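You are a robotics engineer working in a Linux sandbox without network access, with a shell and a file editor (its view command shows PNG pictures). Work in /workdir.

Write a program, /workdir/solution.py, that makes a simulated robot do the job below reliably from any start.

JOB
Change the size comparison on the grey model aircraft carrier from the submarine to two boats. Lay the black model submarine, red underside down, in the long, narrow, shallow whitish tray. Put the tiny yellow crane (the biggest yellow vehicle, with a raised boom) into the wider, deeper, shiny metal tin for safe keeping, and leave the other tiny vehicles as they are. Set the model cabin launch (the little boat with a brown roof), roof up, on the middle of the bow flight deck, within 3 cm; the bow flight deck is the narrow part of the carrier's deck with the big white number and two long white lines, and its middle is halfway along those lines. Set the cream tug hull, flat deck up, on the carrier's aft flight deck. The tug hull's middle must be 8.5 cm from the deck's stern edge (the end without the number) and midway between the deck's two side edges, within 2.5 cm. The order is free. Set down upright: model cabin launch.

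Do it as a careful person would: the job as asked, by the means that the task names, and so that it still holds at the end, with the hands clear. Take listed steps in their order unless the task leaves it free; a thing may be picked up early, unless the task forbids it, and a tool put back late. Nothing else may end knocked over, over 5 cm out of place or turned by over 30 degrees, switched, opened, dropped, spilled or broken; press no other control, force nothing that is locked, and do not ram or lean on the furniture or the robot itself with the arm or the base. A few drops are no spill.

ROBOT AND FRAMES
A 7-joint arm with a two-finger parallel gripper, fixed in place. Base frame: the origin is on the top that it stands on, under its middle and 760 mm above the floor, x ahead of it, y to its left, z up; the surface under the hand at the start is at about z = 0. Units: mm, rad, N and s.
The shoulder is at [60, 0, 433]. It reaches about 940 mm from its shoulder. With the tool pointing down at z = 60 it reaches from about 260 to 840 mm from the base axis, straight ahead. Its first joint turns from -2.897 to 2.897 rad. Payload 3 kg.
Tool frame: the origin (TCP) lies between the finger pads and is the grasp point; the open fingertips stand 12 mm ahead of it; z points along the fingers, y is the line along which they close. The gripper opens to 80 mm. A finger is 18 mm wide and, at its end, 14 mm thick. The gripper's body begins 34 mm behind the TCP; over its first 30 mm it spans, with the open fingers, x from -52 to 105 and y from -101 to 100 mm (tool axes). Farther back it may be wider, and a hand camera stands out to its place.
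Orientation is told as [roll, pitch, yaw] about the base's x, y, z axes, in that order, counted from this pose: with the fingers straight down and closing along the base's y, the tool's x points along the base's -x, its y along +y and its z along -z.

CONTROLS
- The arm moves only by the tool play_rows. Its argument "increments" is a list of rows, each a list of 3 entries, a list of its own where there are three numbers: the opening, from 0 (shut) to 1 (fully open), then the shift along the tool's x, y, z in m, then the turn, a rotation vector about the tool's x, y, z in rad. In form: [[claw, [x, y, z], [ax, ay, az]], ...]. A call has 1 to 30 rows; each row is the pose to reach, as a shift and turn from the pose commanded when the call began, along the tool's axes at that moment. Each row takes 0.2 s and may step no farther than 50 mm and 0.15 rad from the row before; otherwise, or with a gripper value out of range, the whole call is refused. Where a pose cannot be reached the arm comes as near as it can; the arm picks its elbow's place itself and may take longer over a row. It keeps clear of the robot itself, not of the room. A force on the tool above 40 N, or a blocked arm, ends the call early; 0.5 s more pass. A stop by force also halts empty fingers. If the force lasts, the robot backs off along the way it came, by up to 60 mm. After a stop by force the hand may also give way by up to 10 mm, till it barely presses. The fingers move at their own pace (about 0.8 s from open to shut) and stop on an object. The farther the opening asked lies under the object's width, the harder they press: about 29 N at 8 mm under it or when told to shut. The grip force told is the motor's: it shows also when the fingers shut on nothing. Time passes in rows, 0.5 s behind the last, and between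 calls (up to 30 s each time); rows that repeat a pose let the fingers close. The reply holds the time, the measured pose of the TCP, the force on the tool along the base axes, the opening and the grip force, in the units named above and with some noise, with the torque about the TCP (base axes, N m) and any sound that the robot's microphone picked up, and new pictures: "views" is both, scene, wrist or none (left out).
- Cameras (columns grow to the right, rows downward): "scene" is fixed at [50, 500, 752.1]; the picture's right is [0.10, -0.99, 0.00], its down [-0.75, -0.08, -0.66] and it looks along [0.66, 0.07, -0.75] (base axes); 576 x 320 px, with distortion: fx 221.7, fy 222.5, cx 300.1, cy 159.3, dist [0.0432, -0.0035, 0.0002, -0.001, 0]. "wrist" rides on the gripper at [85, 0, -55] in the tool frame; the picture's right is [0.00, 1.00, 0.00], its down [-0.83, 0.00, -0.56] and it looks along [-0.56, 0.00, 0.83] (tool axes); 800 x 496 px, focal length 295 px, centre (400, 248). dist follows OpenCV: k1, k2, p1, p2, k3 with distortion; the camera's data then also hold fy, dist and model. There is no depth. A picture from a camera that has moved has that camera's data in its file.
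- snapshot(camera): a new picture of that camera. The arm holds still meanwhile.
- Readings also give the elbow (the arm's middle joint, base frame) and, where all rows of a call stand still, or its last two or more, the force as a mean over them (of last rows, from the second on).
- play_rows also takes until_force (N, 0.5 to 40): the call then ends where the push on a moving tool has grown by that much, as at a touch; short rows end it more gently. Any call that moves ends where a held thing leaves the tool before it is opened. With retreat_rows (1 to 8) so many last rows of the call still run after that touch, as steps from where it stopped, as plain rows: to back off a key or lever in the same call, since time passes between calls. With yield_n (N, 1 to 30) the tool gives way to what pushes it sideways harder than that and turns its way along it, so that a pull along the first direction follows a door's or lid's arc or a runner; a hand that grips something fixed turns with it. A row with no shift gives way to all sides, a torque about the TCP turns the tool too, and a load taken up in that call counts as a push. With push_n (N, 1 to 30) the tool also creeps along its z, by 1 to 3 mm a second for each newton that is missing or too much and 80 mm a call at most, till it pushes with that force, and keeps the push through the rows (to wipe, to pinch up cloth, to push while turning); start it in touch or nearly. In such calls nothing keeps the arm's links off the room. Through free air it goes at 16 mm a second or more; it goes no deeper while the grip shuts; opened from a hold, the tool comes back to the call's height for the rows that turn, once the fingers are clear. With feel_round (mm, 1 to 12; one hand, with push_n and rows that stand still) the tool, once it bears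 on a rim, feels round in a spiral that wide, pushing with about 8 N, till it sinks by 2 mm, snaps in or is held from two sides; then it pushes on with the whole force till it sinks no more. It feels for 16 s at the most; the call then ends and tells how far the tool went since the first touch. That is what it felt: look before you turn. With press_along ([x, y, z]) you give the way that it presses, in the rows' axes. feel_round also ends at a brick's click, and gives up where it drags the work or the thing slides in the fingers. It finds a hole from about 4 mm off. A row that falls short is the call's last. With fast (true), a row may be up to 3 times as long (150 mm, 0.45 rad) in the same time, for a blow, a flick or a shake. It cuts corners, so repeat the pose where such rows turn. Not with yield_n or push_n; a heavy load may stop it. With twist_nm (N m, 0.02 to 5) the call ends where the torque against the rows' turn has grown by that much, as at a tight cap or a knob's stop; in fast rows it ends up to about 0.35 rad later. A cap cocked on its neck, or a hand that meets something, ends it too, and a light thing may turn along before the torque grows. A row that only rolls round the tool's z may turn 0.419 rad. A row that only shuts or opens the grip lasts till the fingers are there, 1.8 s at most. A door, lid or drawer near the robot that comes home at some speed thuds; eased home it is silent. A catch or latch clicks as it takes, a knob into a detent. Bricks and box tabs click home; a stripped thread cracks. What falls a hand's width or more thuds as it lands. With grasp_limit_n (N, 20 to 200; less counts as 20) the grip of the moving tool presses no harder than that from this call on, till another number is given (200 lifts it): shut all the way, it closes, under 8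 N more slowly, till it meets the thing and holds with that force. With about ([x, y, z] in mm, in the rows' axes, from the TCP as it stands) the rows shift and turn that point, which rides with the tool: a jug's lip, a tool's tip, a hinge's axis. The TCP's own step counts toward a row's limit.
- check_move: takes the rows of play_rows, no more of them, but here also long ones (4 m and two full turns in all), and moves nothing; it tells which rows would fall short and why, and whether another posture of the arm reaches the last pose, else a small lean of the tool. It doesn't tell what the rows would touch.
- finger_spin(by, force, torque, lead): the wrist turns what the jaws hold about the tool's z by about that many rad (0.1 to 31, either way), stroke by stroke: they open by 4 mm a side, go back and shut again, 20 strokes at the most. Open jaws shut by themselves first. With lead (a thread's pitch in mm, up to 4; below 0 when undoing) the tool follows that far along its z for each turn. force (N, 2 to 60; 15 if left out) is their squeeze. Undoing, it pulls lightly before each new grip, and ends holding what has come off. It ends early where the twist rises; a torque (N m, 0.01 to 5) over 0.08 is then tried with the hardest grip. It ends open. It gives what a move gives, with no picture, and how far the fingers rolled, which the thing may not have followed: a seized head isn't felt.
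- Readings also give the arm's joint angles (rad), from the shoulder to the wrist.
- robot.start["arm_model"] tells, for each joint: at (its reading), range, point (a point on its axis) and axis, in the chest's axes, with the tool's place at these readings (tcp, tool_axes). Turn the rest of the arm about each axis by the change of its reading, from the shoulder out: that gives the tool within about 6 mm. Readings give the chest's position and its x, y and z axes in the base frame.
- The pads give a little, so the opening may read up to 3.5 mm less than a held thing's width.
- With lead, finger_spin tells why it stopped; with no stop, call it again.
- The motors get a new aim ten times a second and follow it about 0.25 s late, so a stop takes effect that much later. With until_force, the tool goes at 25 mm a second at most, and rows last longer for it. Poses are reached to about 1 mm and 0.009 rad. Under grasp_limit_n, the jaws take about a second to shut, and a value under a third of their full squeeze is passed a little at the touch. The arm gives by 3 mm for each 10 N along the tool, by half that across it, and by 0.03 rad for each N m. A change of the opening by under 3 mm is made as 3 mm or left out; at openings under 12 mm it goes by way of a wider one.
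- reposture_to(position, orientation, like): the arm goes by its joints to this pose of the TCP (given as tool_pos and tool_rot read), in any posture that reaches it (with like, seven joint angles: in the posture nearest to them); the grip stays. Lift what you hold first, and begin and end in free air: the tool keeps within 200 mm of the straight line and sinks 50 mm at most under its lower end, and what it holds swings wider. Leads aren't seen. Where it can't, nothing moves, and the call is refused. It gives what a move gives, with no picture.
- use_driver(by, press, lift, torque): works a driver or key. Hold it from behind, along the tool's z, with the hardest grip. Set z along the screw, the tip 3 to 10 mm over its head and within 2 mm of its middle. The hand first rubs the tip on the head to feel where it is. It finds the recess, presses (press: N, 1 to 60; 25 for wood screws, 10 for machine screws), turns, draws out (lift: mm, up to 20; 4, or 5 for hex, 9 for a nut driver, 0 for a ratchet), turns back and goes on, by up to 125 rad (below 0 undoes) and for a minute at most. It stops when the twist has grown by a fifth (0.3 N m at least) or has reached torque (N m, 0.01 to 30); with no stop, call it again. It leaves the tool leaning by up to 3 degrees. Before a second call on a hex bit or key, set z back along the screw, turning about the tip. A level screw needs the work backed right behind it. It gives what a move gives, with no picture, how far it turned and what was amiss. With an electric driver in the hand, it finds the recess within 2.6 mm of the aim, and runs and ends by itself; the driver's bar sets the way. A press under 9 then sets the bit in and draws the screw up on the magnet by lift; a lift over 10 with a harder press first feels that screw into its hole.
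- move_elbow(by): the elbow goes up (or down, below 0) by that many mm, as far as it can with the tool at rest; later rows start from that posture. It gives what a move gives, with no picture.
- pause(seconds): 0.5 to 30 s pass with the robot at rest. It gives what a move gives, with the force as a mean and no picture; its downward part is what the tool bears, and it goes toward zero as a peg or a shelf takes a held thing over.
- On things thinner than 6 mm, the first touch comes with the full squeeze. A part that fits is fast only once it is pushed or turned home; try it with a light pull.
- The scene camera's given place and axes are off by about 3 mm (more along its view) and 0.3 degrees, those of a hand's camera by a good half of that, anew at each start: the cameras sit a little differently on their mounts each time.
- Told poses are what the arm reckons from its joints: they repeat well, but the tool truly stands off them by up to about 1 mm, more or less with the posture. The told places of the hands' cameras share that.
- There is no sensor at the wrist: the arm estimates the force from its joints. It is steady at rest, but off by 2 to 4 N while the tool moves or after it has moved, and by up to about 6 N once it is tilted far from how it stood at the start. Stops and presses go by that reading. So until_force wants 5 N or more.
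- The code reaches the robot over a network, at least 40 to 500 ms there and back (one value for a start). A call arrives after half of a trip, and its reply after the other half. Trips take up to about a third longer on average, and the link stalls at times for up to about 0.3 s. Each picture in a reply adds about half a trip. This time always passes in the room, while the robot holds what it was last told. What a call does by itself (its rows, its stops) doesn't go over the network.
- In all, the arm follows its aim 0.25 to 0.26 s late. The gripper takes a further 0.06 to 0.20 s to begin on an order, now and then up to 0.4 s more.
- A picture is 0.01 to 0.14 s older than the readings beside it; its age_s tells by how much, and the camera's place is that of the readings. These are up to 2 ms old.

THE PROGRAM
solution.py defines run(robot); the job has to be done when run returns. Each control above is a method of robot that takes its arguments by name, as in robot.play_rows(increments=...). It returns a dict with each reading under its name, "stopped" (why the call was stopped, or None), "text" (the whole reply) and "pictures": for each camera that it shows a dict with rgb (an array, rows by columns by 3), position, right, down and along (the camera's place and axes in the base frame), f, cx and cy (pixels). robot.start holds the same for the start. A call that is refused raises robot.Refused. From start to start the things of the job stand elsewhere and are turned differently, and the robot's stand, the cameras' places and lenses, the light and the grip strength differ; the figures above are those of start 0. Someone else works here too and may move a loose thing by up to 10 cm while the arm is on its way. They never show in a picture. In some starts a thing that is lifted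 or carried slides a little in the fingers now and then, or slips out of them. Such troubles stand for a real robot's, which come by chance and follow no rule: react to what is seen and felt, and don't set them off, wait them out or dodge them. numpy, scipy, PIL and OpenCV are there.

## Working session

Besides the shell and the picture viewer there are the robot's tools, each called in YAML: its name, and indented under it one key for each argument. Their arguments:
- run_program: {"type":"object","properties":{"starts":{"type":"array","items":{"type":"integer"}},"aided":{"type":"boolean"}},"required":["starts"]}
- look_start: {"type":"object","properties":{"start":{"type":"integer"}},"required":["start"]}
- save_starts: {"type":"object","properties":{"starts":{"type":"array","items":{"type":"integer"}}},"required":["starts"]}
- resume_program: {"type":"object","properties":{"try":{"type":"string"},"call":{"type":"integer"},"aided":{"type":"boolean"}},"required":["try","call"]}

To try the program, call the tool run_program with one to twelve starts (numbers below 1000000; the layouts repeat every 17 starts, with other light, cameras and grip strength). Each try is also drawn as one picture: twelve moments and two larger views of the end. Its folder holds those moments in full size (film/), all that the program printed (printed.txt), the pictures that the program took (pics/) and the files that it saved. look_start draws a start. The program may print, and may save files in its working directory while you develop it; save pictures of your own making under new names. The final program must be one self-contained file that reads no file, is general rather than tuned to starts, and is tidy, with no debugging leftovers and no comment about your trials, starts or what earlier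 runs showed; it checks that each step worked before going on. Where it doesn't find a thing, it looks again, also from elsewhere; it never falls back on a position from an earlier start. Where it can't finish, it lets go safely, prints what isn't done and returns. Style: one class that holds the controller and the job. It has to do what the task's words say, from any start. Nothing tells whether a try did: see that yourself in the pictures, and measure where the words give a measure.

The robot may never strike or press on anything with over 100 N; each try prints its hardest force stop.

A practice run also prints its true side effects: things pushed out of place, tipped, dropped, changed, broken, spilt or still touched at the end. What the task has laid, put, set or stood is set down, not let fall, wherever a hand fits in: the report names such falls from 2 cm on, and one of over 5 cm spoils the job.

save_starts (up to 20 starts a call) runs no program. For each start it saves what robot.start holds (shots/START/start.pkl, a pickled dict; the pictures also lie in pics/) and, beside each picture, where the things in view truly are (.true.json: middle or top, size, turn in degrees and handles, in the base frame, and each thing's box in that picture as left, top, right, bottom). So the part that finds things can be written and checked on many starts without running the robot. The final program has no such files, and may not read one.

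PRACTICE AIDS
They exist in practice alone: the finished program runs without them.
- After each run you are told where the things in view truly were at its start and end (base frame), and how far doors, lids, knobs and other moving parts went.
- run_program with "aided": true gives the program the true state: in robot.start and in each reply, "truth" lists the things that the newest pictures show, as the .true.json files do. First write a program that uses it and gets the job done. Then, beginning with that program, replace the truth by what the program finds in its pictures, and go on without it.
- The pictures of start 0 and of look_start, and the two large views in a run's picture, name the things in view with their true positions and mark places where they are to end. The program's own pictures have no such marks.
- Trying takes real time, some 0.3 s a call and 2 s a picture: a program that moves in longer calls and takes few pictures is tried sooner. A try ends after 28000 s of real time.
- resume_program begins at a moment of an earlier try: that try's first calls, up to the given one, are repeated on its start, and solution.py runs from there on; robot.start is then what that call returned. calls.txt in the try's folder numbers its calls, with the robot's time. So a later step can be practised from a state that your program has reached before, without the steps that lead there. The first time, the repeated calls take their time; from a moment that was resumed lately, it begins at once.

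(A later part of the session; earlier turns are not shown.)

```bash
cd /workdir/dev; ls; wc -l final.py; cat mk.sh; sed -n 1,330p final.py
```

```text
aided.py
base.py
cal.py
cat2.py
data.py
eyes.py
final.py
final_v1.py
kin.py
mc.py
mk.sh
ov1.py
ov2.py
ov3.py
plantest.py
plantest_mock.py
pt2.py
r1.py
r10.py
r11.py
r12.py
r13.py
r2.py
r3.py
r4.py
r5.py
r6.py
r7.py
r8.py
r9.py
replay.py
show.py
summ.py
t1.py
t2.py
t3.py
t4.py
t5.py
t6.py
util.py
v1.py
wrap.py
x_drop.py
x_rim.py
z.py
1065 final.py
#!/bin/sh
cd /workdir/dev; if [ "$1" = pure ]; then cp final.py ../solution.py; else cat final.py wrap.py $1 > ../solution.py; fi
python -c "import ast;ast.parse(open('/workdir/solution.py').read())"
"""Changes the size comparison on a model aircraft carrier.

The submarine goes into the tray, the crane into the tin, the launch onto the bow deck and the tug hull onto the aft
deck. All things are found in the wrist camera's pictures, by models of their outlines and colours.

Units are mm, rad and N. A thing's place is [x, y, z of its underside, heading]; the carrier's z is that of its deck.
A tool pose is [x, y, z, roll, pitch, heading].
"""
from collections import namedtuple
from types import SimpleNamespace

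import cv2
import numpy as np
from numpy.linalg import norm
from scipy.ndimage import maximum_filter
from scipy.spatial.transform import Rotation


def wrap(angle):
    return (angle + np.pi) % (2 * np.pi) - np.pi


def turn_z(angle):
    c, s = np.cos(angle), np.sin(angle)
    return np.array([[c, -s, 0], [s, c, 0], [0, 0, 1.0]])


def placed(place, points):
    """Points given in a thing's own frame, in the base frame."""
    return np.asarray(points, float) @ turn_z(place[3]).T + place[:3]


def within(place, point):
    """A point of the base frame, in a thing's own frame."""
    return (point[:3] - place[:3]) @ turn_z(place[3])


def attitude(pose):
    """The tool's axes, as columns."""
    return Rotation.from_euler('xyz', pose[3:]).as_matrix() * [-1, 1, -1]


def box(x0, x1, y0, y1, z0, z1):
    return np.array([[x, y, z] for x in (x0, x1) for y in (y0, y1) for z in (z0, z1)], float)


def skin(boxes, step):
    """Points all over the faces of boxes."""
    points = []
    for b in boxes:
        ticks = [np.linspace(lo, hi, int(np.ceil((hi - lo) / step)) + 1) for lo, hi in zip(b[0::2], b[1::2])]
        grid = np.stack(np.meshgrid(*ticks), -1).reshape(-1, 3)
        points.append(grid[((grid == b[0::2]) | (grid == b[1::2])).any(1)])
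    return np.vstack(points)


def rim(half_length, half_width, radius, z):
    return np.array([[sx * (half_length - radius + radius * np.cos(a)), sy * (half_width - radius + radius * np.sin(a)), z]
                     for sx in (1, -1) for sy in (1, -1) for a in np.radians([0, 30, 60, 90])])


def stripe(x0, y0, x1, y1, width):
    side = np.array([y0 - y1, x1 - x0, 0]) / np.hypot(x1 - x0, y1 - y0) * width / 2
    return np.array([end + sign * side for end in ([x0, y0, 0], [x1, y1, 0]) for sign in (1, -1)])


TARGETS = {'submarine': 'tray', 'crane': 'tin', 'launch': 'carrier', 'tug': 'carrier'}
UP = np.array([0, 0, 1.0, 0, 0, 0])

# The hand, in tool axes.
HAND = skin([(-21, 21, -101, 101, -60, -34), (-32, 32, -104, 104, -100, -60), (-53, -20, -17, 17, -78, -41),
             (68, 107, -15, 15, -80, -40), (30, 85, -7, 7, -105, -60), (-50, 50, -50, 50, -250, -100)], 6)
FINGER = skin([(-9, 9, 0, 14, -8, 12), (-10, 10, 4, 20, -20, -8), (-11, 11, 4, 27, -34, -20)], 3)
FINGER_SHADES = [box(-9, 10, -1, 16, -8, 13), np.vstack([box(-9, 10, 8, 17, -7, -6), box(-11, 12, 3, 29, -40, -22)])]
FINGER_SEAMS = [np.linspace((9, 49.45, 10), (9, 49.7, -4), 14), np.linspace((7, 48, -5.7), (-7, 48, -5.7), 14)]
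FINGERTIP = 12.0
CAMERA_AT = np.array([85.0, 0.0, -55.0])
CAMERA_AXES = np.array([[0.0, 1.0, 0.0], [-0.827, 0.0, -0.562], [-0.562, 0.0, 0.827]])
CAMERA_PLUMB = 0.597  # the tool's pitch at which the camera looks straight down

# The things, each in its own frame with x toward the bow.
DECK_Z, FLOOR_Z, CLUTTER_Z = 82.0, 4.0, 32.0  # flight deck; inside of tray and tin; odds and ends on the bench
DECK = np.float32([(x, y, 0) for x, y in [
    (-279, 30), (-276, -28), (-250, -36), (-240, -43), (-200, -52), (-157, -54), (-155, -77), (103, -85), (148, -49),
    (285, -37), (285, -5), (267, -1), (120, 18), (106, 60), (58, 62), (18, 52), (-208, 52), (-213, 35), (-243, 30)]])
DECK_LINES = [(102, 5.4, 229, 3.3, 3.8), (104, -41, 245, -30.1, 3.8), (-253, -12.2, -125, -13, 3.2),
              (-125, -13, 104, 28.9, 3.4), (-242, -18.7, -125, -21.7, 3.2), (-125, -21.3, 107, 23.5, 3.4),
              (-268, 0, -126, 1.3, 3), (-126, 1.3, 100, 46, 3), (-118, 21, 55, 49.4, 3.2),
              (-122, 26.6, -50, 38.3, 3.2), (-98, 48, -45, 44.3, 3), (-277.5, 30, -275, -27, 3)]
DECK_PATCHES = np.array([(-124, -31), (-143, 32)])  # yellow paint, not vehicles
DECK_GOALS = {'launch': np.array([173.0, -16.0, 0]),  # halfway along the two bow lines
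              'tug': np.array([-276.0 + 85, -1.0, 0])}  # 85 mm from the stern edge, midway between the sides
HULL_RADIUS = 8.8
HULL = np.array([[x, r * np.cos(a), HULL_RADIUS + r * np.sin(a)] for a in np.arange(24) * np.pi / 12 for x, r in [
    (-68, 1), (-59, 3.2), (-49, 6), (-41, 7.8), (-32, 8.8), (55, 8.8), (63, 7.5), (70, 4.8), (75, 0.5)]])
TUG_EDGE = np.array([[x, side * y, z] for side in (1, -1) for x, y, z in [
    (-51, 5, 14), (-46, 9, 14), (-40, 13.5, 14), (-32, 16.8, 14), (-22, 18, 14), (20, 18, 14), (30, 16.8, 15),
    (40, 12.3, 17), (47, 6, 19), (50.5, 0, 20),
    (-50, 5, 0), (-45, 9.5, 0), (-38, 13, 0), (-22, 16, 0), (20, 16, 0), (35, 10, 0), (44, 1, 0)]])

# Room that things take up: boxes as (x from, x to, y from, y to, top).
SOLIDS = {
    'stand': [(-240, 143, -135, 222, 100)],
    'carrier': [(-275, 305, -125, 100, -52), (-283, 287, -88, 66, 0), (-110, 62, 60, 90, 0), (-94, -49, -68, -37, 38),
                (-94, -54, -60, -38, 52), (-100, -37, -55, -49, 56), (-84, -50, -55, -49, 72), (-74, -61, -57, -47, 88),
                (-70, -64, -70, -34, 80), (116, 128, -82, -71, 35), (-196, -184, -54, -43, 17)],
    'vehicle': [(-5, 14, -5, 5, 13)],
    'submarine': [(-75, 75, -9, 9, 18), (-64, -55, -12, 12, 22), (30, 49, -4, 4, 34)],
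    'crane': [(-9, 10, -4, 4, 21)],
    'launch': [(-31, 31, -10, 10, 12), (-12, 12, -8, 8, 22), (-7, 7, -2, 2, 31)],
    'tug': [(-50, 50, -18, 18, 20)],
    'tray': [(-90, 90, -28, 28, 14)],
    'tin': [(-65, 65, -45, 45, 28)],
}

# Tints are weights of the logarithms of red, green and blue; 'any' stands for an edge of whatever colour.
TINTS = {'bright': (1 / 3, 1 / 3, 1 / 3), 'dark': (0, -0.5, -0.5), 'blue': (-1, 0, 1), 'brown': (1, -1, 0),
         'red': (1, -1.5, 0.5), 'yellow': (0.3, 0.7, -1), 'any': (0, 0, 0)}
OUTLINES = {
    'deck': [('blue', DECK)],
    'carrier': [('bright', stripe(*line)) for line in DECK_LINES],
    'tray': [('bright', rim(90, 28, 7, 14))],
    'tin': [('any', rim(65, 45, 10, 28))],
    'tug': [('bright', TUG_EDGE)],
    'launch': [('brown', box(-12, 12, -7.5, 7.5, 22, 22))],
    'submarine': [('dark', HULL), ('red', box(-63, -56, -12, 12, HULL_RADIUS, HULL_RADIUS))],
}
PAINT = {
    'submarine': [('dark', HULL[HULL[:, 2] > HULL_RADIUS - 0.01]), ('red', HULL[HULL[:, 2] < HULL_RADIUS + 0.01]),
                  ('red', box(-62, -57, 4, 11, 8.3, 9.3)), ('red', box(-62, -57, -11, -4, 8.3, 9.3)),
                  ('dark', box(30, 43, -1.8, 1.8, 17.6, 25)), ('bright', box(30.5, 41, -0.8, 0.8, 25, 34))],
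    'crane': [('yellow', box(-7, 7, -3, 3, 1, 5)), ('yellow', box(-9.5, -3, -2.4, 2.4, 4, 9)),
              ('yellow', box(1, 6, -2, 2, 5, 13)),
              ('yellow', np.vstack([box(3.5, 7, -1.6, 1.6, 13, 13), box(7.5, 9.5, -1.4, 1.4, 20, 20)]))],
}

# How to look for a thing: from how far, with what grain of the search, and the least scores that count as
# having found it anew and as having seen it again where it was.
Sight = namedtuple('Sight', 'distance grain found seen')
SIGHTS = {'carrier': Sight(300, 7, 0.6, 0.6), 'tray': Sight(240, 2, 0.62, 0.55), 'tin': Sight(240, 2, 0.6, 0.55),
          'submarine': Sight(210, 2, 0.46, 0.36), 'crane': Sight(190, 0.7, 0.55, 0.3),
          'launch': Sight(220, 1.8, 0.66, 0.45), 'tug': Sight(230, 2.5, 0.66, 0.48)}

# Guesses to start a fit from, as (along, across, turn): for a thing seen before, and more for one sought anew.
SIDEWAYS, BOTH_WAYS = [(0, 0, 0), (0, 4, 0), (0, -4, 0)], [(0, 0, 0), (0, 0, np.pi)]
NUDGES = {'carrier': SIDEWAYS, 'tray': SIDEWAYS, 'tin': SIDEWAYS + [(4, 0, 0), (-4, 0, 0)],
          'submarine': [(0, 0, 0)], 'crane': BOTH_WAYS, 'launch': [(0, 0, 0)], 'tug': BOTH_WAYS}
WIDER_NUDGES = {
    'carrier': [(0, side, turn) for side in (-8, -3, 3, 8) for turn in (-0.02, 0, 0.02)],
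    'submarine': [(0, 60 * turn, turn) for turn in (-0.1, -0.05, 0.05, 0.1)] + [
        (along, side, flip) for along, side in ((-12, 0), (12, 0), (0, -5), (0, 5)) for flip in (0, np.pi)],
    'crane': [(0, 0, turn) for turn in np.radians([60, 120, 240, 300])],
}

# Ways to take a thing: where along it, turned by how much, the fingertips' height, the opening, and how unwelcome.
Grip = namedtuple('Grip', 'along turn tip opening cost')
GRIPS = {
    'submarine': [Grip(along, 0, 4.5, opening, cost + extra) for opening, extra in ((34, 0), (26, 14))
                  for along, cost in ((6, 0), (-16, 6), (18, 6), (-26, 16), (-36, 30))],
    'crane': [Grip(-1, turn, tip, 19 * abs(np.sin(turn)) + 7 * abs(np.cos(turn)) + slack,
                   4 * abs(turn) + 18 * abs(np.sin(2 * turn)) + extra)
              for turn in np.radians(np.arange(-75, 91, 15))
              for tip, slack, extra in ((2.5, 16, 0), (2.5, 7, 14), (8, 7, 40))],
    'launch': [Grip(0, 0, 2.5, 36, 0), Grip(0, 0, 2.5, 29, 8), Grip(-10, 0, 2.5, 29, 16), Grip(10, 0, 2.5, 29, 16),
               Grip(0, np.pi / 2, 15.5, 34, 60)],
    'tug': [Grip(along, 0, 2.5, opening, cost + extra) for opening, extra in ((54, 0), (45, 10))
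            for along, cost in ((0, 0), (-14, 6), (12, 6))],
}
WIDTHS = {'submarine': (13, 21), 'crane': (2, 23), 'launch': (14, 26), 'tug': (30, 39)}
ASKEW, ON_ITS_SIDE = np.radians([12, 70])  # the submarine's roll: to put right in the tray; to put right before
PITCHES = np.radians([0, 10, -10, 18, -18, 25, -25, 30, 35, 40, 45, 50])


class CarrierJob:
    """Controls the arm and does the job. RuntimeError tells of a step to try anew, LookupError of a thing not found."""

    def __init__(self, robot):
        self.robot = robot
        self.state = robot.start
        model, chest = robot.start['arm_model'], np.array(robot.start['chest position'])
        self.joints_at, self.joint_range = np.array(model['at']), np.array(model['range'])
        self.joint_points, self.joint_axes = np.array(model['point']) + chest, np.array(model['axis'])
        self.tool_at = np.array(model['tcp']) + chest
        self.tool_axes = Rotation.from_matrix(np.array(model['tool_axes']).T).as_matrix()
        self.centre = self.joint_points[1, :2]
        self.opening = 80.0
        self.camera_offset = np.zeros(3)
        self.overview = []
        self.view = None
        self.places = {'stand': np.zeros(4)}
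        self.vehicles = []
        self.submarine_roll = 0.0
        self.load = None
        self.blocked_grips = set()
        self.missed = set()
        self.staged = set()

    # ------------------------------------------------------------------------------------------ the arm's reach

    def azimuth(self, point):
        return np.arctan2(point[1] - self.centre[1], point[0] - self.centre[0])

    def pose(self, point, roll, pitch, heading):
        """A tool pose with its heading counted within the wrist's range, so that turns go the possible way round."""
        middle = self.azimuth(point) + np.pi / 4
        return np.r_[point[:3], roll, pitch, middle + wrap(heading - middle)]

    def here(self):
        return self.pose(self.state['tool_pos'], *self.state['tool_rot'])

    def forward(self, joints):
        """The tool's position and axes, and the joints' points and axes, at these joint angles."""
        turn, shift, points, axes = np.eye(3), np.zeros(3), [], []
        turns = Rotation.from_rotvec(self.joint_axes * (joints - self.joints_at)[:, None]).as_matrix()
        for point, axis, own in zip(self.joint_points, self.joint_axes, turns):
            points.append(turn @ point + shift)
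            axes.append(turn @ axis)
            shift, turn = shift + turn @ (point - own @ point), turn @ own
        return turn @ self.tool_at + shift, turn @ self.tool_axes, np.array(points), np.array(axes)

    def posture(self, pose, swivel=0.0):
        """Joint angles that reach a pose with the elbow up, or None."""
        azimuth, wanted, moving = self.azimuth(pose), attitude(pose), [0, 1, 3, 4, 5, 6]
        joints = np.array([azimuth - 0.6 * swivel, 0.6, swivel, 1.8, 0, 0.7, azimuth - pose[5]])
        for _ in range(25):
            tool, turn, points, axes = self.forward(joints)
            error = np.r_[pose[:3] - tool, 300 * Rotation.from_matrix(wanted @ turn.T).as_rotvec()]
            if norm(error) < 1:
                return joints
            slope = np.vstack([np.cross(axes, tool - points).T, 300 * axes.T])[:, moving]
            step = np.linalg.solve(slope.T @ slope + 60 * np.eye(6), slope.T @ error)
            joints[moving] += step * min(1, 0.4 / np.abs(step).max())
        return None

    def strain(self, pose):
        """A cost that grows as a pose brings the joints near their limits; infinite where it is out of reach."""
        least = np.inf
        for swivel in (0.0, 0.7, -0.7):
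            joints = self.posture(pose, swivel)
            if joints is not None:
                room = np.minimum(joints - self.joint_range[:, 0], self.joint_range[:, 1] - joints)
                room[3:5] = min(room[3] + 0.15, joints[3] - 0.72), 1.5 - abs(joints[4])
                if room.min() > 0:
                    least = min(least, 150 * np.sum(np.maximum(0.3 - room, 0) ** 1.5) + 6 * abs(swivel))
            if least < 8 or (joints is None and norm(pose[:2] - self.centre) > 600):
                break
        return least

    # ------------------------------------------------------------------------------------------ the room

    def relief(self, margin, without=(), ground=0.0):
        """A height map of the known things, each grown by a margin, in cells of 2 mm."""
        things = [(name, place) for name, place in self.places.items() if name not in without]
        things += [('vehicle', place) for place in self.vehicles]
        solids = [(place[2] + solid[4], place, solid) for name, place in things for solid in SOLIDS[name]]
        relief = np.full((1100, 1100), ground, np.float32)
        for top, place, (x0, x1, y0, y1, _) in sorted(solids, key=lambda solid: solid[0]):
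            corners = placed(place, box(x0 - margin, x1 + margin, y0 - margin, y1 + margin, 0, 0)[[0, 2, 6, 4]])
            cv2.fillConvexPoly(relief, np.int32(np.round((corners[:, :2] + 1100) * 8)), float(max(top, ground)), shift=4)
        return relief

    @staticmethod
    def heights(relief, points):
        cells = np.clip(np.round((points[:, :2] + 1100) / 2).astype(int), 0, 1099)
        return relief[cells[:, 1], cells[:, 0]]

    def clearance(self, relief, pose, points):
        """How far the tool may sink from a pose until one of these points of it meets the relief."""
        points = points @ attitude(pose).T + pose[:3]
        return np.min(points[:, 2] - self.heights(relief, points))

    @staticmethod
    def fingers(opening):
        one = FINGER + [0, opening / 2, 0]
        return np.vstack([one, one * [1, -1, 1]])

    def covers(self, name, point):
        """Whether a point lies over the base of a known thing."""
        if name not in self.places:
            return False
        x, y, _ = within(self.places[name], point)
        x0, x1, y0, y1, _ = SOLIDS[name][0]
        return x0 < x < x1 and y0 < y < y1

    def support(self, point):
        """The height of the deck, the bench or a floor at a point; not a number on the carrier's plinth."""
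        if self.covers('carrier', point):
            on_deck = cv2.pointPolygonTest(DECK[:, :2].copy(), within(self.places['carrier'], point)[:2].tolist(), True)
            return DECK_Z if on_deck > -3 else np.nan
        return FLOOR_Z if self.covers('tray', point) or self.covers('tin', point) else 0.0

    def sweep(self, corners):
        """Close poses from corner to corner, in arcs round the arm's base."""
        polar = np.array([np.r_[self.azimuth(pose), norm(pose[:2] - self.centre), pose[2:]] for pose in corners])
        legs = np.diff(corners, axis=0)
        along = np.r_[0, np.cumsum(np.maximum(norm(legs[:, :2], axis=1) / 10, norm(legs[:, 3:], axis=1) / 0.06) + 1e-6)]
        at = np.linspace(0, along[-1], int(along[-1]) + 2)
        path = np.stack([np.interp(at, along, column) for column in polar.T], 1)
        path[:, :2] = self.centre + path[:, 1:2] * np.c_[np.cos(path[:, 0]), np.sin(path[:, 0])]
        return path

    def drawn_in(self, pose, lean):
        """A pose moved to the arm's easy reach, with a share of its lean."""
        out = pose[:2] - self.centre
        return np.r_[self.centre + out * np.clip(norm(out), 470, 600) / norm(out), pose[2], pose[3:5] * lean, pose[5]]

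    def route(self, start, end, load):
        """A way between two poses that is easy on the joints and keeps just clear above all things."""
        relief = self.relief(12, [load.name] if load else [], CLUTTER_Z)
        fingers = self.fingers(max(self.opening, self.state['gripper_width'], 36))
        points = np.vstack([HAND, fingers] + (load.parts if load else []))
        ways = []
        for extra, lean in ((0, None), (4, 1), (10, 0)):
            between = [] if lean is None else [self.drawn_in(start, lean), self.drawn_in(end, lean)]
            path = self.sweep([start] + between + [end])
            z = path[:, 2]
            z += [max((12 if load else 25) - self.clearance(relief, pose, points), 0) for pose in path]
            i = 0
            while i < len(z) - 1:  # stretch the heights taut over their peaks
                j = i + 1 + np.argmax((z[i + 1:] - z[i]) / np.arange(1, len(z) - i))
                z[i:j + 1] = np.linspace(z[i], z[j], j - i + 1)
                i = j
            ways.append((extra + max([min(self.strain(pose), 100) for pose in path[3:-2:4]], default=0), path))
            if ways[-1][0] < 10:
                break
        return [start, *min(ways, key=lambda way: way[0])[1], end]

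    # ------------------------------------------------------------------------------------------ motion

    @staticmethod
```

```bash
cd /workdir/dev; sed -n 330,720p final.py
```

```text
    @staticmethod
    def paced(corners, step):
        """One pose for each row along the corners, with a half step at both ends."""
        legs = np.diff(corners, axis=0)
        along = np.r_[0, np.cumsum(np.maximum(norm(legs[:, :3], axis=1) / step, norm(legs[:, 3:], axis=1) / 0.105) + 1e-9)]
        count = int(np.ceil(along[-1]))
        at = np.r_[np.arange(count) + 0.5, count] * along[-1] / count
        return list(np.stack([np.interp(at, along, column) for column in np.transpose(corners)], 1))

    def rows(self, poses):
        now = self.here()
        axes, rows, turn = attitude(now), [], np.zeros(3)
        for pose in poses:
            short_way = Rotation.from_matrix(axes.T @ attitude(pose)).as_rotvec()
            long_way = short_way * (1 - 2 * np.pi / max(norm(short_way), 1e-6))
            turn = long_way if norm(long_way - turn) < norm(short_way - turn) - 1 else short_way
            rows.append([self.opening / 80, ((pose[:3] - now[:3]) @ axes / 1000).tolist(), turn.tolist()])
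        return rows

    def in_reach(self, poses):
        some = np.unique(np.linspace(0, len(poses) - 1, 30).round().astype(int))
        return 'every row is in reach' in self.robot.check_move(increments=self.rows([poses[i] for i in some]))['text']

    def arrived(self, pose):
        off = self.here() - pose
        return norm(off[:3]) < 8 and np.abs(wrap(off[3:])).max() < 0.06

    def play(self, poses, **options):
        """Goes through the poses; tells whether it came to the last one without a stop."""
        for first in range(0, len(poses), 26):
            part = poses[first:first + 26]
            self.state = self.robot.play_rows(increments=self.rows(part), **options)
            if self.load and not self.holds():
                name, self.load = self.load.name, None
                self.places[name] = np.r_[self.here()[:2], np.nan_to_num(self.support(self.here())), self.places[name][3]]
                raise RuntimeError('it slipped out of the fingers')
            if self.state['stopped'] or not self.arrived(part[-1]):
                return False
        return True

    def holds(self):
        return WIDTHS[self.load.name][0] / 2 < self.state['gripper_width'] and 'left the tool' not in str(self.state['stopped'])

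    def shift(self, pose, step, **options):
        return self.play(self.paced([self.here(), pose], step), **options)

    def lower(self, pose, step):
        """Goes down to a pose until it touches something; gives the height left over."""
        for _ in range(2):  # the arm's own estimate of the force can feign a touch, but hardly twice
            if self.shift(pose, step, until_force=6.5) or self.here()[2] - pose[2] < 1.5:
                break
        return self.here()[2] - pose[2]

    def rise(self, height):
        return self.shift(self.here() + height * UP, 12)

    def travel(self, pose):
        if self.play(self.paced(self.route(self.here(), pose, self.load), 30 if self.load else 42)):
            return
        if not self.state['stopped'] and not self.load:
            self.unwind(pose)
        if not self.arrived(pose):
            raise RuntimeError('the arm did not get there')

    def unwind(self, pose):
        """Comes to a pose by way of a change of posture, made high above all things."""
        self.rise(max(330 - self.here()[2], 0))
        above = pose + max(330 - pose[2], 0) * UP
        joints = self.posture(above)
        if joints is not None and self.here()[2] > 280:
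            self.state = self.robot.reposture_to(position=above[:3].tolist(), orientation=wrap(above[3:]).tolist(),
                                                 like=joints.tolist())
            self.play(self.paced(self.route(self.here(), pose, None), 42))

    def set_opening(self, opening, **options):
        self.opening = min(opening, 80.0)
        self.state = self.robot.play_rows(increments=[[self.opening / 80, [0, 0, 0], [0, 0, 0]]] * 2, **options)

    # ------------------------------------------------------------------------------------------ pictures

    def snapshot(self):
        """A new view from the wrist camera: log colours, the camera's place, and the pixels that the hand leaves free."""
        picture = self.robot.snapshot(camera='wrist')['pictures']['wrist']
        axes = np.array([picture['right'], picture['down'], picture['along']], float)
        view = SimpleNamespace(log=cv2.GaussianBlur(np.log(np.float32(picture['rgb']) + 25), (0, 0), 0.7),
                               eye=np.array(picture['position']) + axes.T @ CAMERA_AXES @ self.camera_offset,
                               axes=axes, f=picture['f'], middle=np.array([picture['cx'], picture['cy']]) - 0.5)
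        free = np.zeros(view.log.shape[:2], np.uint8)
        free[2:-22, 2:-2] = 1
        shades = [(shade + [0, self.state['gripper_width'] / 2, 0]) * [1, side, 1]
                  for shade in FINGER_SHADES for side in (1, -1)]
        for shade in shades + (self.load.parts if self.load else []):
            pixels = self.project(self.from_tool(view, self.camera_offset), shade)
            cv2.fillConvexPoly(free, cv2.convexHull(np.int32(pixels.round())), 0)
        view.free = cv2.erode(free, np.ones((5, 5), np.uint8))
        self.view = view
        return view

    @staticmethod
    def from_tool(view, offset):
        """The same view in the tool's frame."""
        return SimpleNamespace(**{**vars(view), 'eye': CAMERA_AT + offset, 'axes': CAMERA_AXES})

    @staticmethod
    def project(view, points):
        rays = (points - view.eye) @ view.axes.T
        return rays[..., :2] / np.maximum(rays[..., 2:], 1.0) * view.f + view.middle

    @staticmethod
    def sample(image, pixels):
        values = cv2.remap(image, np.float32(pixels).reshape(-1, *pixels.shape[-2:]), None, cv2.INTER_LINEAR)
        return values.reshape(pixels.shape[:-1] + image.shape[2:])

    def rectified(self, view, low, shape, grain, z):
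        """The view's log colours and free pixels as seen from straight above, on the level z."""
        ys, xs = np.mgrid[:shape[0], :shape[1]] * grain
        pixels = np.float32(self.project(view, np.stack([xs + low[0], ys + low[1], np.full(shape, z)], -1)))
        log = cv2.GaussianBlur(view.log, (0, 0), max(0.5 * grain * view.f / max(view.eye[2] - z, 50), 0.3))
        free = cv2.remap(view.free, pixels, None, cv2.INTER_NEAREST)
        return cv2.remap(log, pixels, None, cv2.INTER_LINEAR), cv2.erode(free, np.ones((3, 3), np.uint8))

    def edges_near(self, view, pixels, normals, tints, reach):
        """How far along each normal the likeliest edge of that tint lies, and its strength from 0 to 1."""
        steps = np.arange(-reach - 1, reach + 1.01, 0.5)
        profile = self.sample(view.log, pixels[:, None] + steps[:, None] * normals[:, None])
        drop = profile[:, :-2] - profile[:, 2:]
        drop = np.einsum('nsc,nc->ns', drop, tints) if tints.any() else np.sqrt(np.mean(drop ** 2, 2))
        peak = (drop[:, 1:-1] >= drop[:, :-2]) & (drop[:, 1:-1] >= drop[:, 2:])
        merit = peak * np.sqrt(np.maximum(drop[:, 1:-1], 0)) * np.exp(-0.5 * (steps[2:-2] / reach) ** 2)
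        best = merit.argmax(1) + 1
        before, top, after = (drop[np.arange(len(best)), best + k] for k in (-1, 0, 1))
        between = np.clip(0.5 * (before - after) / np.minimum(before - 2 * top + after, -1e-6), -0.5, 0.5)
        return steps[best + 1] + 0.5 * between, (merit.max(1) > 0) * top ** 2 / (top ** 2 + 0.025 ** 2)

    @staticmethod
    def robust_step(slope, gaps, strength, reach):
        """The change of the unknowns that closes most of the gaps to the edges."""
        step = np.zeros(slope.shape[1])
        for scale in (1, 0.6, 0.35, 0.3):
            weight = strength / (1 + ((gaps - slope @ step) / (scale * reach)) ** 2) ** 2
            step = np.linalg.solve(slope.T @ (slope * weight[:, None]) + 0.02 * np.eye(len(step)), slope.T @ (weight * gaps))
        return step

    def camera_offset_in(self, views):
        """How far the camera sits off its told place, from the seams of the fully open fingers."""
        view = SimpleNamespace(**{**vars(views[0]), 'log': np.mean([view.log for view in views], 0)})
        points = np.vstack([seam * [1, side, 1] for seam in FINGER_SEAMS for side in (1, -1)])
        told = self.from_tool(view, 0)
        pixels = self.project(told, points)
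        runs = (pixels[13::14] - pixels[::14]) * [[1], [-1], [1], [-1]]
        normals = np.repeat(runs[:, ::-1] * [1, -1] / norm(runs, axis=1)[:, None], 14, 0)
        offsets = np.mgrid[-8:8.1:0.5, -5:5.1:0.5, -9:9.1:0.5].reshape(3, -1).T
        pixels = self.project(told, points - offsets[:, None])
        pad, metal = (self.sample(view.log.mean(2), pixels + side * normals) for side in (-2, 2))
        offset = offsets[np.tanh((metal - pad) / 0.6).reshape(-1, 4, 14).mean(2).min(1).argmax()]
        for reach in (3, 2):
            pixels = self.project(told, points - offset)
            gaps, strength = self.edges_near(view, pixels, normals, np.tile(TINTS['dark'], (len(points), 1)), reach)
            slope = np.stack([((self.project(told, points - offset - nudge) - pixels) * normals).sum(1) * 10
                              for nudge in 0.1 * np.eye(3)], 1)
            offset = offset + self.robust_step(slope, gaps, strength, reach)
        return offset

    # ------------------------------------------------------------------------------------------ models in pictures

    def outline(self, parts, place, view, gap):
        """Points along the parts' outlines in a view, with their outward normals in pixels and their tints."""
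        found = []
        for tint, corners in parts:
            pixels = np.float32(self.project(view, placed(place, corners)))
            order = np.arange(len(DECK)) if corners is DECK else cv2.convexHull(pixels, returnPoints=False)[:, 0]
            if cv2.contourArea(pixels[order], oriented=True) < 0:
                order = order[::-1]
            order = np.r_[order, order[0]]
            runs = np.diff(pixels[order], axis=0)
            lengths = norm(runs, axis=1) + 1e-6
            along = np.r_[0, np.cumsum(lengths)]
            count = int(np.clip(along[-1] / gap, 12, 400))
            at = (np.arange(count) + 0.5) * along[-1] / count
            side = np.searchsorted(along, at) - 1
            points = np.stack([np.interp(at, along, column) for column in corners[order].T], 1)
            found.append(np.c_[points, runs[side, ::-1] * [1, -1] / lengths[side, None], np.tile(TINTS[tint], (count, 1))])
        return np.split(np.vstack(found), [3, 5], axis=1)

    def fit_outline(self, parts, place, view, reaches):
        """Moves an outline onto the edges in a view; gives its place and the share of it that lies on edges."""
        nudges = np.array([[1, 0, 0, 0], [0, 1, 0, 0], [0, 0, 0, 0.02]])
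        for reach in reaches:
            points, normals, tints = self.outline(parts, place, view, 3)
            zoom = np.clip(200 / norm(placed(place, points) - view.eye, axis=1, keepdims=True), 1, 3)
            pixels = self.project(view, placed(place, points))
            slope = np.stack([((self.project(view, placed(place + 0.1 * nudge, points)) - pixels) * normals).sum(1)
                              for nudge in nudges], 1) * 10 / zoom
            gaps, strength = self.edges_near(view, pixels, normals * zoom, tints, reach)
            seen = self.sample(view.free, pixels)
            step = self.robust_step(slope, gaps, strength * seen, reach)
            place = place + step @ nudges
        on_edge = strength * seen * np.exp(-0.5 * ((gaps - slope @ step) / 0.8) ** 2)
        return place, on_edge.sum() / max(seen.sum(), min(0.6 * len(seen), 150))

    def template(self, name):
        """Points of a thing, the evidence wanted at each as a complex number, and how often that turns in one turn."""
        if name == 'submarine':
            body, planes = skin([(-40, 70, -5, 5, 9, 9)], 4), box(-61, -58, -7, 7, 9, 9)
            return np.vstack([body, planes]), np.repeat([0.6 / len(body), 0.4j / len(planes)], [len(body), len(planes)]), 0
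        above = SimpleNamespace(eye=np.array([0, 0, 1e5]), axes=np.diag([1, 1, -1]), f=1e5 / SIGHTS[name].grain, middle=0)
        points, normals, _ = self.outline(OUTLINES['deck' if name == 'carrier' else name], np.zeros(4), above, 1)
        spin = 2 if name in ('tray', 'tin') else 1
        return points, (normals @ [1, 1j]) ** spin / len(points), spin

    @staticmethod
    def evidence(name, log):
        """What each pixel tells for a template: darkness and redness for the submarine, else the edges' direction."""
        if name == 'submarine':
            contrast = log - cv2.medianBlur(np.uint8(log * 44), 31) / np.float32(44)
            red = cv2.dilate(contrast @ np.float32(TINTS['red']), np.ones((3, 3)))
            return np.tanh(contrast @ np.float32(TINTS['dark']) / 0.4) + 1j * np.tanh(red / 0.3)
        dy, dx = np.gradient(cv2.GaussianBlur(log, (0, 0), 0.7), axis=(0, 1))
        if name in ('tray', 'tin'):  # squaring doubles the angle, so that the side of an edge doesn't count
            edges = np.mean((dx + 1j * dy) ** 2, 2)
            return edges / (np.abs(edges) + 0.04 ** 2)
        edges = -(dx + 1j * dy) @ np.float32(TINTS[OUTLINES['deck' if name == 'carrier' else name][0][0]])
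        return edges / np.hypot(np.abs(edges), 0.04)

    def rough_places(self, name, views, low, high, z):
        """Places on the level z where the views bear out a thing's template, as (score, place) with the best first."""
        grain, (points, wanted, spin) = SIGHTS[name].grain, self.template(name)
        shape = tuple(np.ceil((high - low) / grain).astype(int)[::-1])
        field, seen = np.zeros(shape, np.complex64), np.zeros(shape, np.float32)
        for view in views:
            log, free = self.rectified(view, low, shape, grain, z + np.median(points[:, 2]))
            field += free * self.evidence(name, log)
            seen += free
        field /= np.maximum(seen, 1)
        radius = int(norm(points[:, :2], axis=1).max() / grain) + 2
        span = np.pi if name in ('tray', 'tin', 'launch') else 2 * np.pi
        best, headings = np.zeros(shape, np.float32), np.zeros(shape)
        for heading in np.linspace(0, span, int(span * radius / 2) + 4, endpoint=False):
            cells = np.round(points @ turn_z(heading).T / grain).astype(int) + radius
            kernel = np.zeros((2 * radius + 1,) * 2, np.complex64)
            np.add.at(kernel, (cells[:, 1], cells[:, 0]), wanted * np.exp(1j * spin * heading))
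            score = sum(cv2.filter2D(part(field).copy(), -1, part(kernel).copy(), borderType=cv2.BORDER_CONSTANT)
                        for part in (np.real, np.imag))
            headings[score > best] = heading
            best = np.maximum(best, score)
        ys, xs = np.nonzero((best == maximum_filter(best, 7)) & (best > 0.25))
        return [(best[y, x], np.array([low[0] + x * grain, low[1] + y * grain, z, headings[y, x]]))
                for y, x in sorted(zip(ys, xs), key=lambda cell: -best[cell])]

    def yellow_spots(self, view, low, high, z):
        """Places of small yellow things on the level z."""
        grain = SIGHTS['crane'].grain
        log, free = self.rectified(view, low, tuple(((high - low) / grain).astype(int)[::-1]), grain, z + 6)
        yellow, brown = log @ np.float32(TINTS['yellow']), log @ np.float32(TINTS['brown'])
        mask = cv2.morphologyEx(np.uint8((yellow > 0.4) & (brown < 0.3 * yellow) & (free > 0)), cv2.MORPH_OPEN, np.ones((5, 5)))
        _, _, stats, middles = cv2.connectedComponentsWithStats(mask)
        return [np.r_[low + middle * grain, z, 0] for middle, area in zip(middles[1:], stats[1:, 4] * grain ** 2)
                if 15 < area < 600]

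    def paint_match(self, name, place, view):
        """A function of place and roll: the area in mm2 where the thing's colours match the view, net, and its share."""
        half = 75 if name == 'submarine' else 20
        corners = self.project(view, placed(place, box(-half, half, -26, 26, 0, 34)))
        low = np.floor(corners.min(0))
        size = np.int32(2 * np.clip(corners.max(0) - low, 4, 500)).tolist()
        log, free = (cv2.warpAffine(image, np.c_[2 * np.eye(2), -2 * low], size) for image in (view.log, view.free))
        if not free.any():
            return lambda *_: (0.0, 0.0)
        if name == 'crane':
            yellow = log @ np.float32(TINTS['yellow'])
            usual, most = np.percentile(yellow[free > 0], (50, 99))
            enough = np.clip(0.33 * (most - usual), 0.22, 0.45)  # glare makes all yellow paler
            fits, least = {'yellow': np.tanh(2.2 * (yellow - usual - enough) / enough)}, [80]
        else:
            axis = placed(place, np.linspace((-30, 0, HULL_RADIUS), (25, 0, HULL_RADIUS), 20))
            hull = np.median(self.sample(view.log, self.project(view, axis)), 0)
            red = np.tanh((log @ np.float32(TINTS['red']) - 0.27) / 0.1)
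            dark = np.tanh(((log - hull) @ np.float32(TINTS['dark']) + 0.45) / 0.15)
            fits, least = {'red': red, 'dark': np.minimum(dark, -red), 'bright': np.minimum(-dark, 0.5)}, [20, 300]
        layers = np.stack([0 * free, *fits.values()]) * free
        pixel_area = (norm(view.eye - place[:3]) / view.f / 2) ** 2
        pivot = np.array([0, 0, HULL_RADIUS])

        def match(at, roll=0.0):
            turn = Rotation.from_euler('x', roll).as_matrix()
            parts = [(tint, placed(at, (points - pivot) @ turn.T + pivot)) for tint, points in PAINT[name]]
            label = np.zeros(free.shape, np.uint8)
            for tint, points in sorted(parts, key=lambda part: -norm(part[1].mean(0) - view.eye)):
                hull_pixels = cv2.convexHull(np.int32(np.round((self.project(view, points) - low) * 32)))
                cv2.fillConvexPoly(label, hull_pixels, 1 + list(fits).index(tint), shift=4)
            ys, xs = np.nonzero(label)
            net, seen = (np.bincount(label[ys, xs], values, 3)[1:] * pixel_area
                         for values in (layers[label[ys, xs], ys, xs], free[ys, xs]))
            return net.sum(), np.mean(net[:len(least)] / np.maximum(seen[:len(least)], least))
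        return match

    def fit_crane(self, place, view):
        """Shifts and turns the crane's model until it covers the most yellow."""
        match = self.paint_match('crane', place, view)
        best = match(place)
        for size in (1, 0.5, 0.25):
            for _ in range(8):
                tries = [place + sign * size * step for step in np.diag([2, 2, 0, 0.3])[[0, 1, 3]] for sign in (1, -1)]
                result, nearby = max(((match(at), at) for at in tries), key=lambda found: found[0])
                if result <= best:
                    break
                best, place = result, nearby
        return place, best[1]

    def measure_roll(self, place, view, step):
        """The submarine's roll, from its sail and its red parts, and how well its colours match at that roll."""
        match = self.paint_match('submarine', place, view)
        (_, share), roll = max((match(place, roll), roll) for roll in np.radians(np.arange(-120, 121, step)))
        return roll, share

    def refine(self, name, place, view):
        """The best place for a thing near a guess, and its score from 0 to 1."""
        if name == 'crane':
            return self.fit_crane(place, view)
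        place, score = self.fit_outline(OUTLINES[name], place, view, (6, 4, 3, 2, 2))
        if name == 'submarine':
            score *= np.clip(self.measure_roll(place, view, 20)[1] / 0.7, 0, 1)
        return place, score

    def best_fit(self, name, place, view, nudges):
        """The best fit from several nearby guesses, since lines and shadows lie close beside the true edges."""
        guesses = [np.r_[placed(place, [along, side, 0]), place[3] + turn] for along, side, turn in nudges]
        return max((self.refine(name, guess, view) for guess in guesses), key=lambda fit: fit[1])

    def search(self, name, views, middle, half):
        """Places round a middle where a thing may be, as (score, place) with the best first."""
        size = np.abs(SOLIDS[name][0][:2]).max()
        low, high = middle[:2] - half - size, middle[:2] + half + size
        rough = []
        for z in {'carrier': [DECK_Z], 'tray': [0.0], 'tin': [0.0]}.get(name, [0.0, DECK_Z]):
            if name == 'crane':
                peaks = [(0, spot) for view in views for spot in self.yellow_spots(view, low, high, z)]
            else:
                peaks = self.rough_places(name, views, low, high, z)
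            peaks = [(score, place) for score, place in peaks if 150 < norm(place[:2] - self.centre) < 920]
            if name in TARGETS:
                peaks = [(score, np.r_[place[:2], self.support(place), place[3]]) for score, place in peaks
                         if abs(self.support(place) - z) <= FLOOR_Z]
            rough += peaks[:{'crane': 30, 'submarine': 3, 'carrier': 2}.get(name, 5)]
        found = []
        for rough_score, guess in rough:
            axis = placed(guess, np.linspace((-size, 0, 0), (size, 0, 0), 9))
            showing = [view for view in views if self.sample(view.free, self.project(view, axis)).mean() > 0.5]
            fits = []
            for view in sorted(showing, key=lambda view: norm(view.eye - guess[:3]))[:2]:
                start = self.fit_outline(OUTLINES['deck'], guess, view, (10, 6, 3, 2))[0] if name == 'carrier' else guess
                fits.append(self.best_fit(name, start, view, NUDGES[name] + WIDER_NUDGES.get(name, [])))
            place, score = max(fits, key=lambda fit: fit[1], default=(guess, 0))
            found.append((score if name in ('crane', 'submarine', 'carrier') else (score + rough_score) / 2, place))
        return sorted(found, key=lambda match: -match[0])

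    # ------------------------------------------------------------------------------------------ finding things

    def view_pose(self, point, distance, heading, pitch):
        """The pose that has a point in the middle of the picture, or else beside the load."""
        ray = ([0.35, -0.3, 1] if self.load else [0, 0, 1]) @ CAMERA_AXES
        return self.pose(point[:3] - attitude([0, 0, 0, 0, pitch, heading]) @ (CAMERA_AT + distance * ray), 0, pitch, heading)

    def go_and_look(self, pose):
        if not self.load:
            self.opening = 80.0
        self.travel(pose)
        if not self.load and self.state['gripper_width'] < 79:
            self.set_opening(80.0)
        return self.snapshot()

    def look_at(self, name, point, from_elsewhere):
        """A view of a place from as straight above as the arm allows, the carrier lying across the picture."""
        relief, now, options = self.relief(15, ground=CLUTTER_Z), self.here(), []
        points = np.vstack([HAND, self.fingers(80)] + (self.load.parts if self.load else []))
        for turn in np.radians([-45, 0, 45, 90, 135, 180]):
            for pitch in (CAMERA_PLUMB, 0.4, 0.2, 0, -0.2):
                pose = self.view_pose(point, SIGHTS[name].distance, self.azimuth(point) + turn, pitch)
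                pose[2] += max(25 - self.clearance(relief, pose, points), 0)
                swing = abs(pose[5] - now[5])
                cost = self.strain(pose) + 40 * (CAMERA_PLUMB - pitch) + 4 * swing + 60 * (from_elsewhere and swing < 0.7)
                options.append((cost + 30 * (name == 'carrier') * abs(np.cos(pose[5] - point[3])), pose))
        cost, pose = min(options, key=lambda option: option[0])
        if cost == np.inf:
            pose = self.view_pose(self.drawn_in(np.r_[point[:3], 0, 0, 0], 0), 400, self.azimuth(point), 0.2)
        return self.go_and_look(pose)

    def look_round(self, azimuths, turn):
        """Takes views of the whole bench from high above."""
        self.overview = []
        for azimuth in np.radians(azimuths):
```

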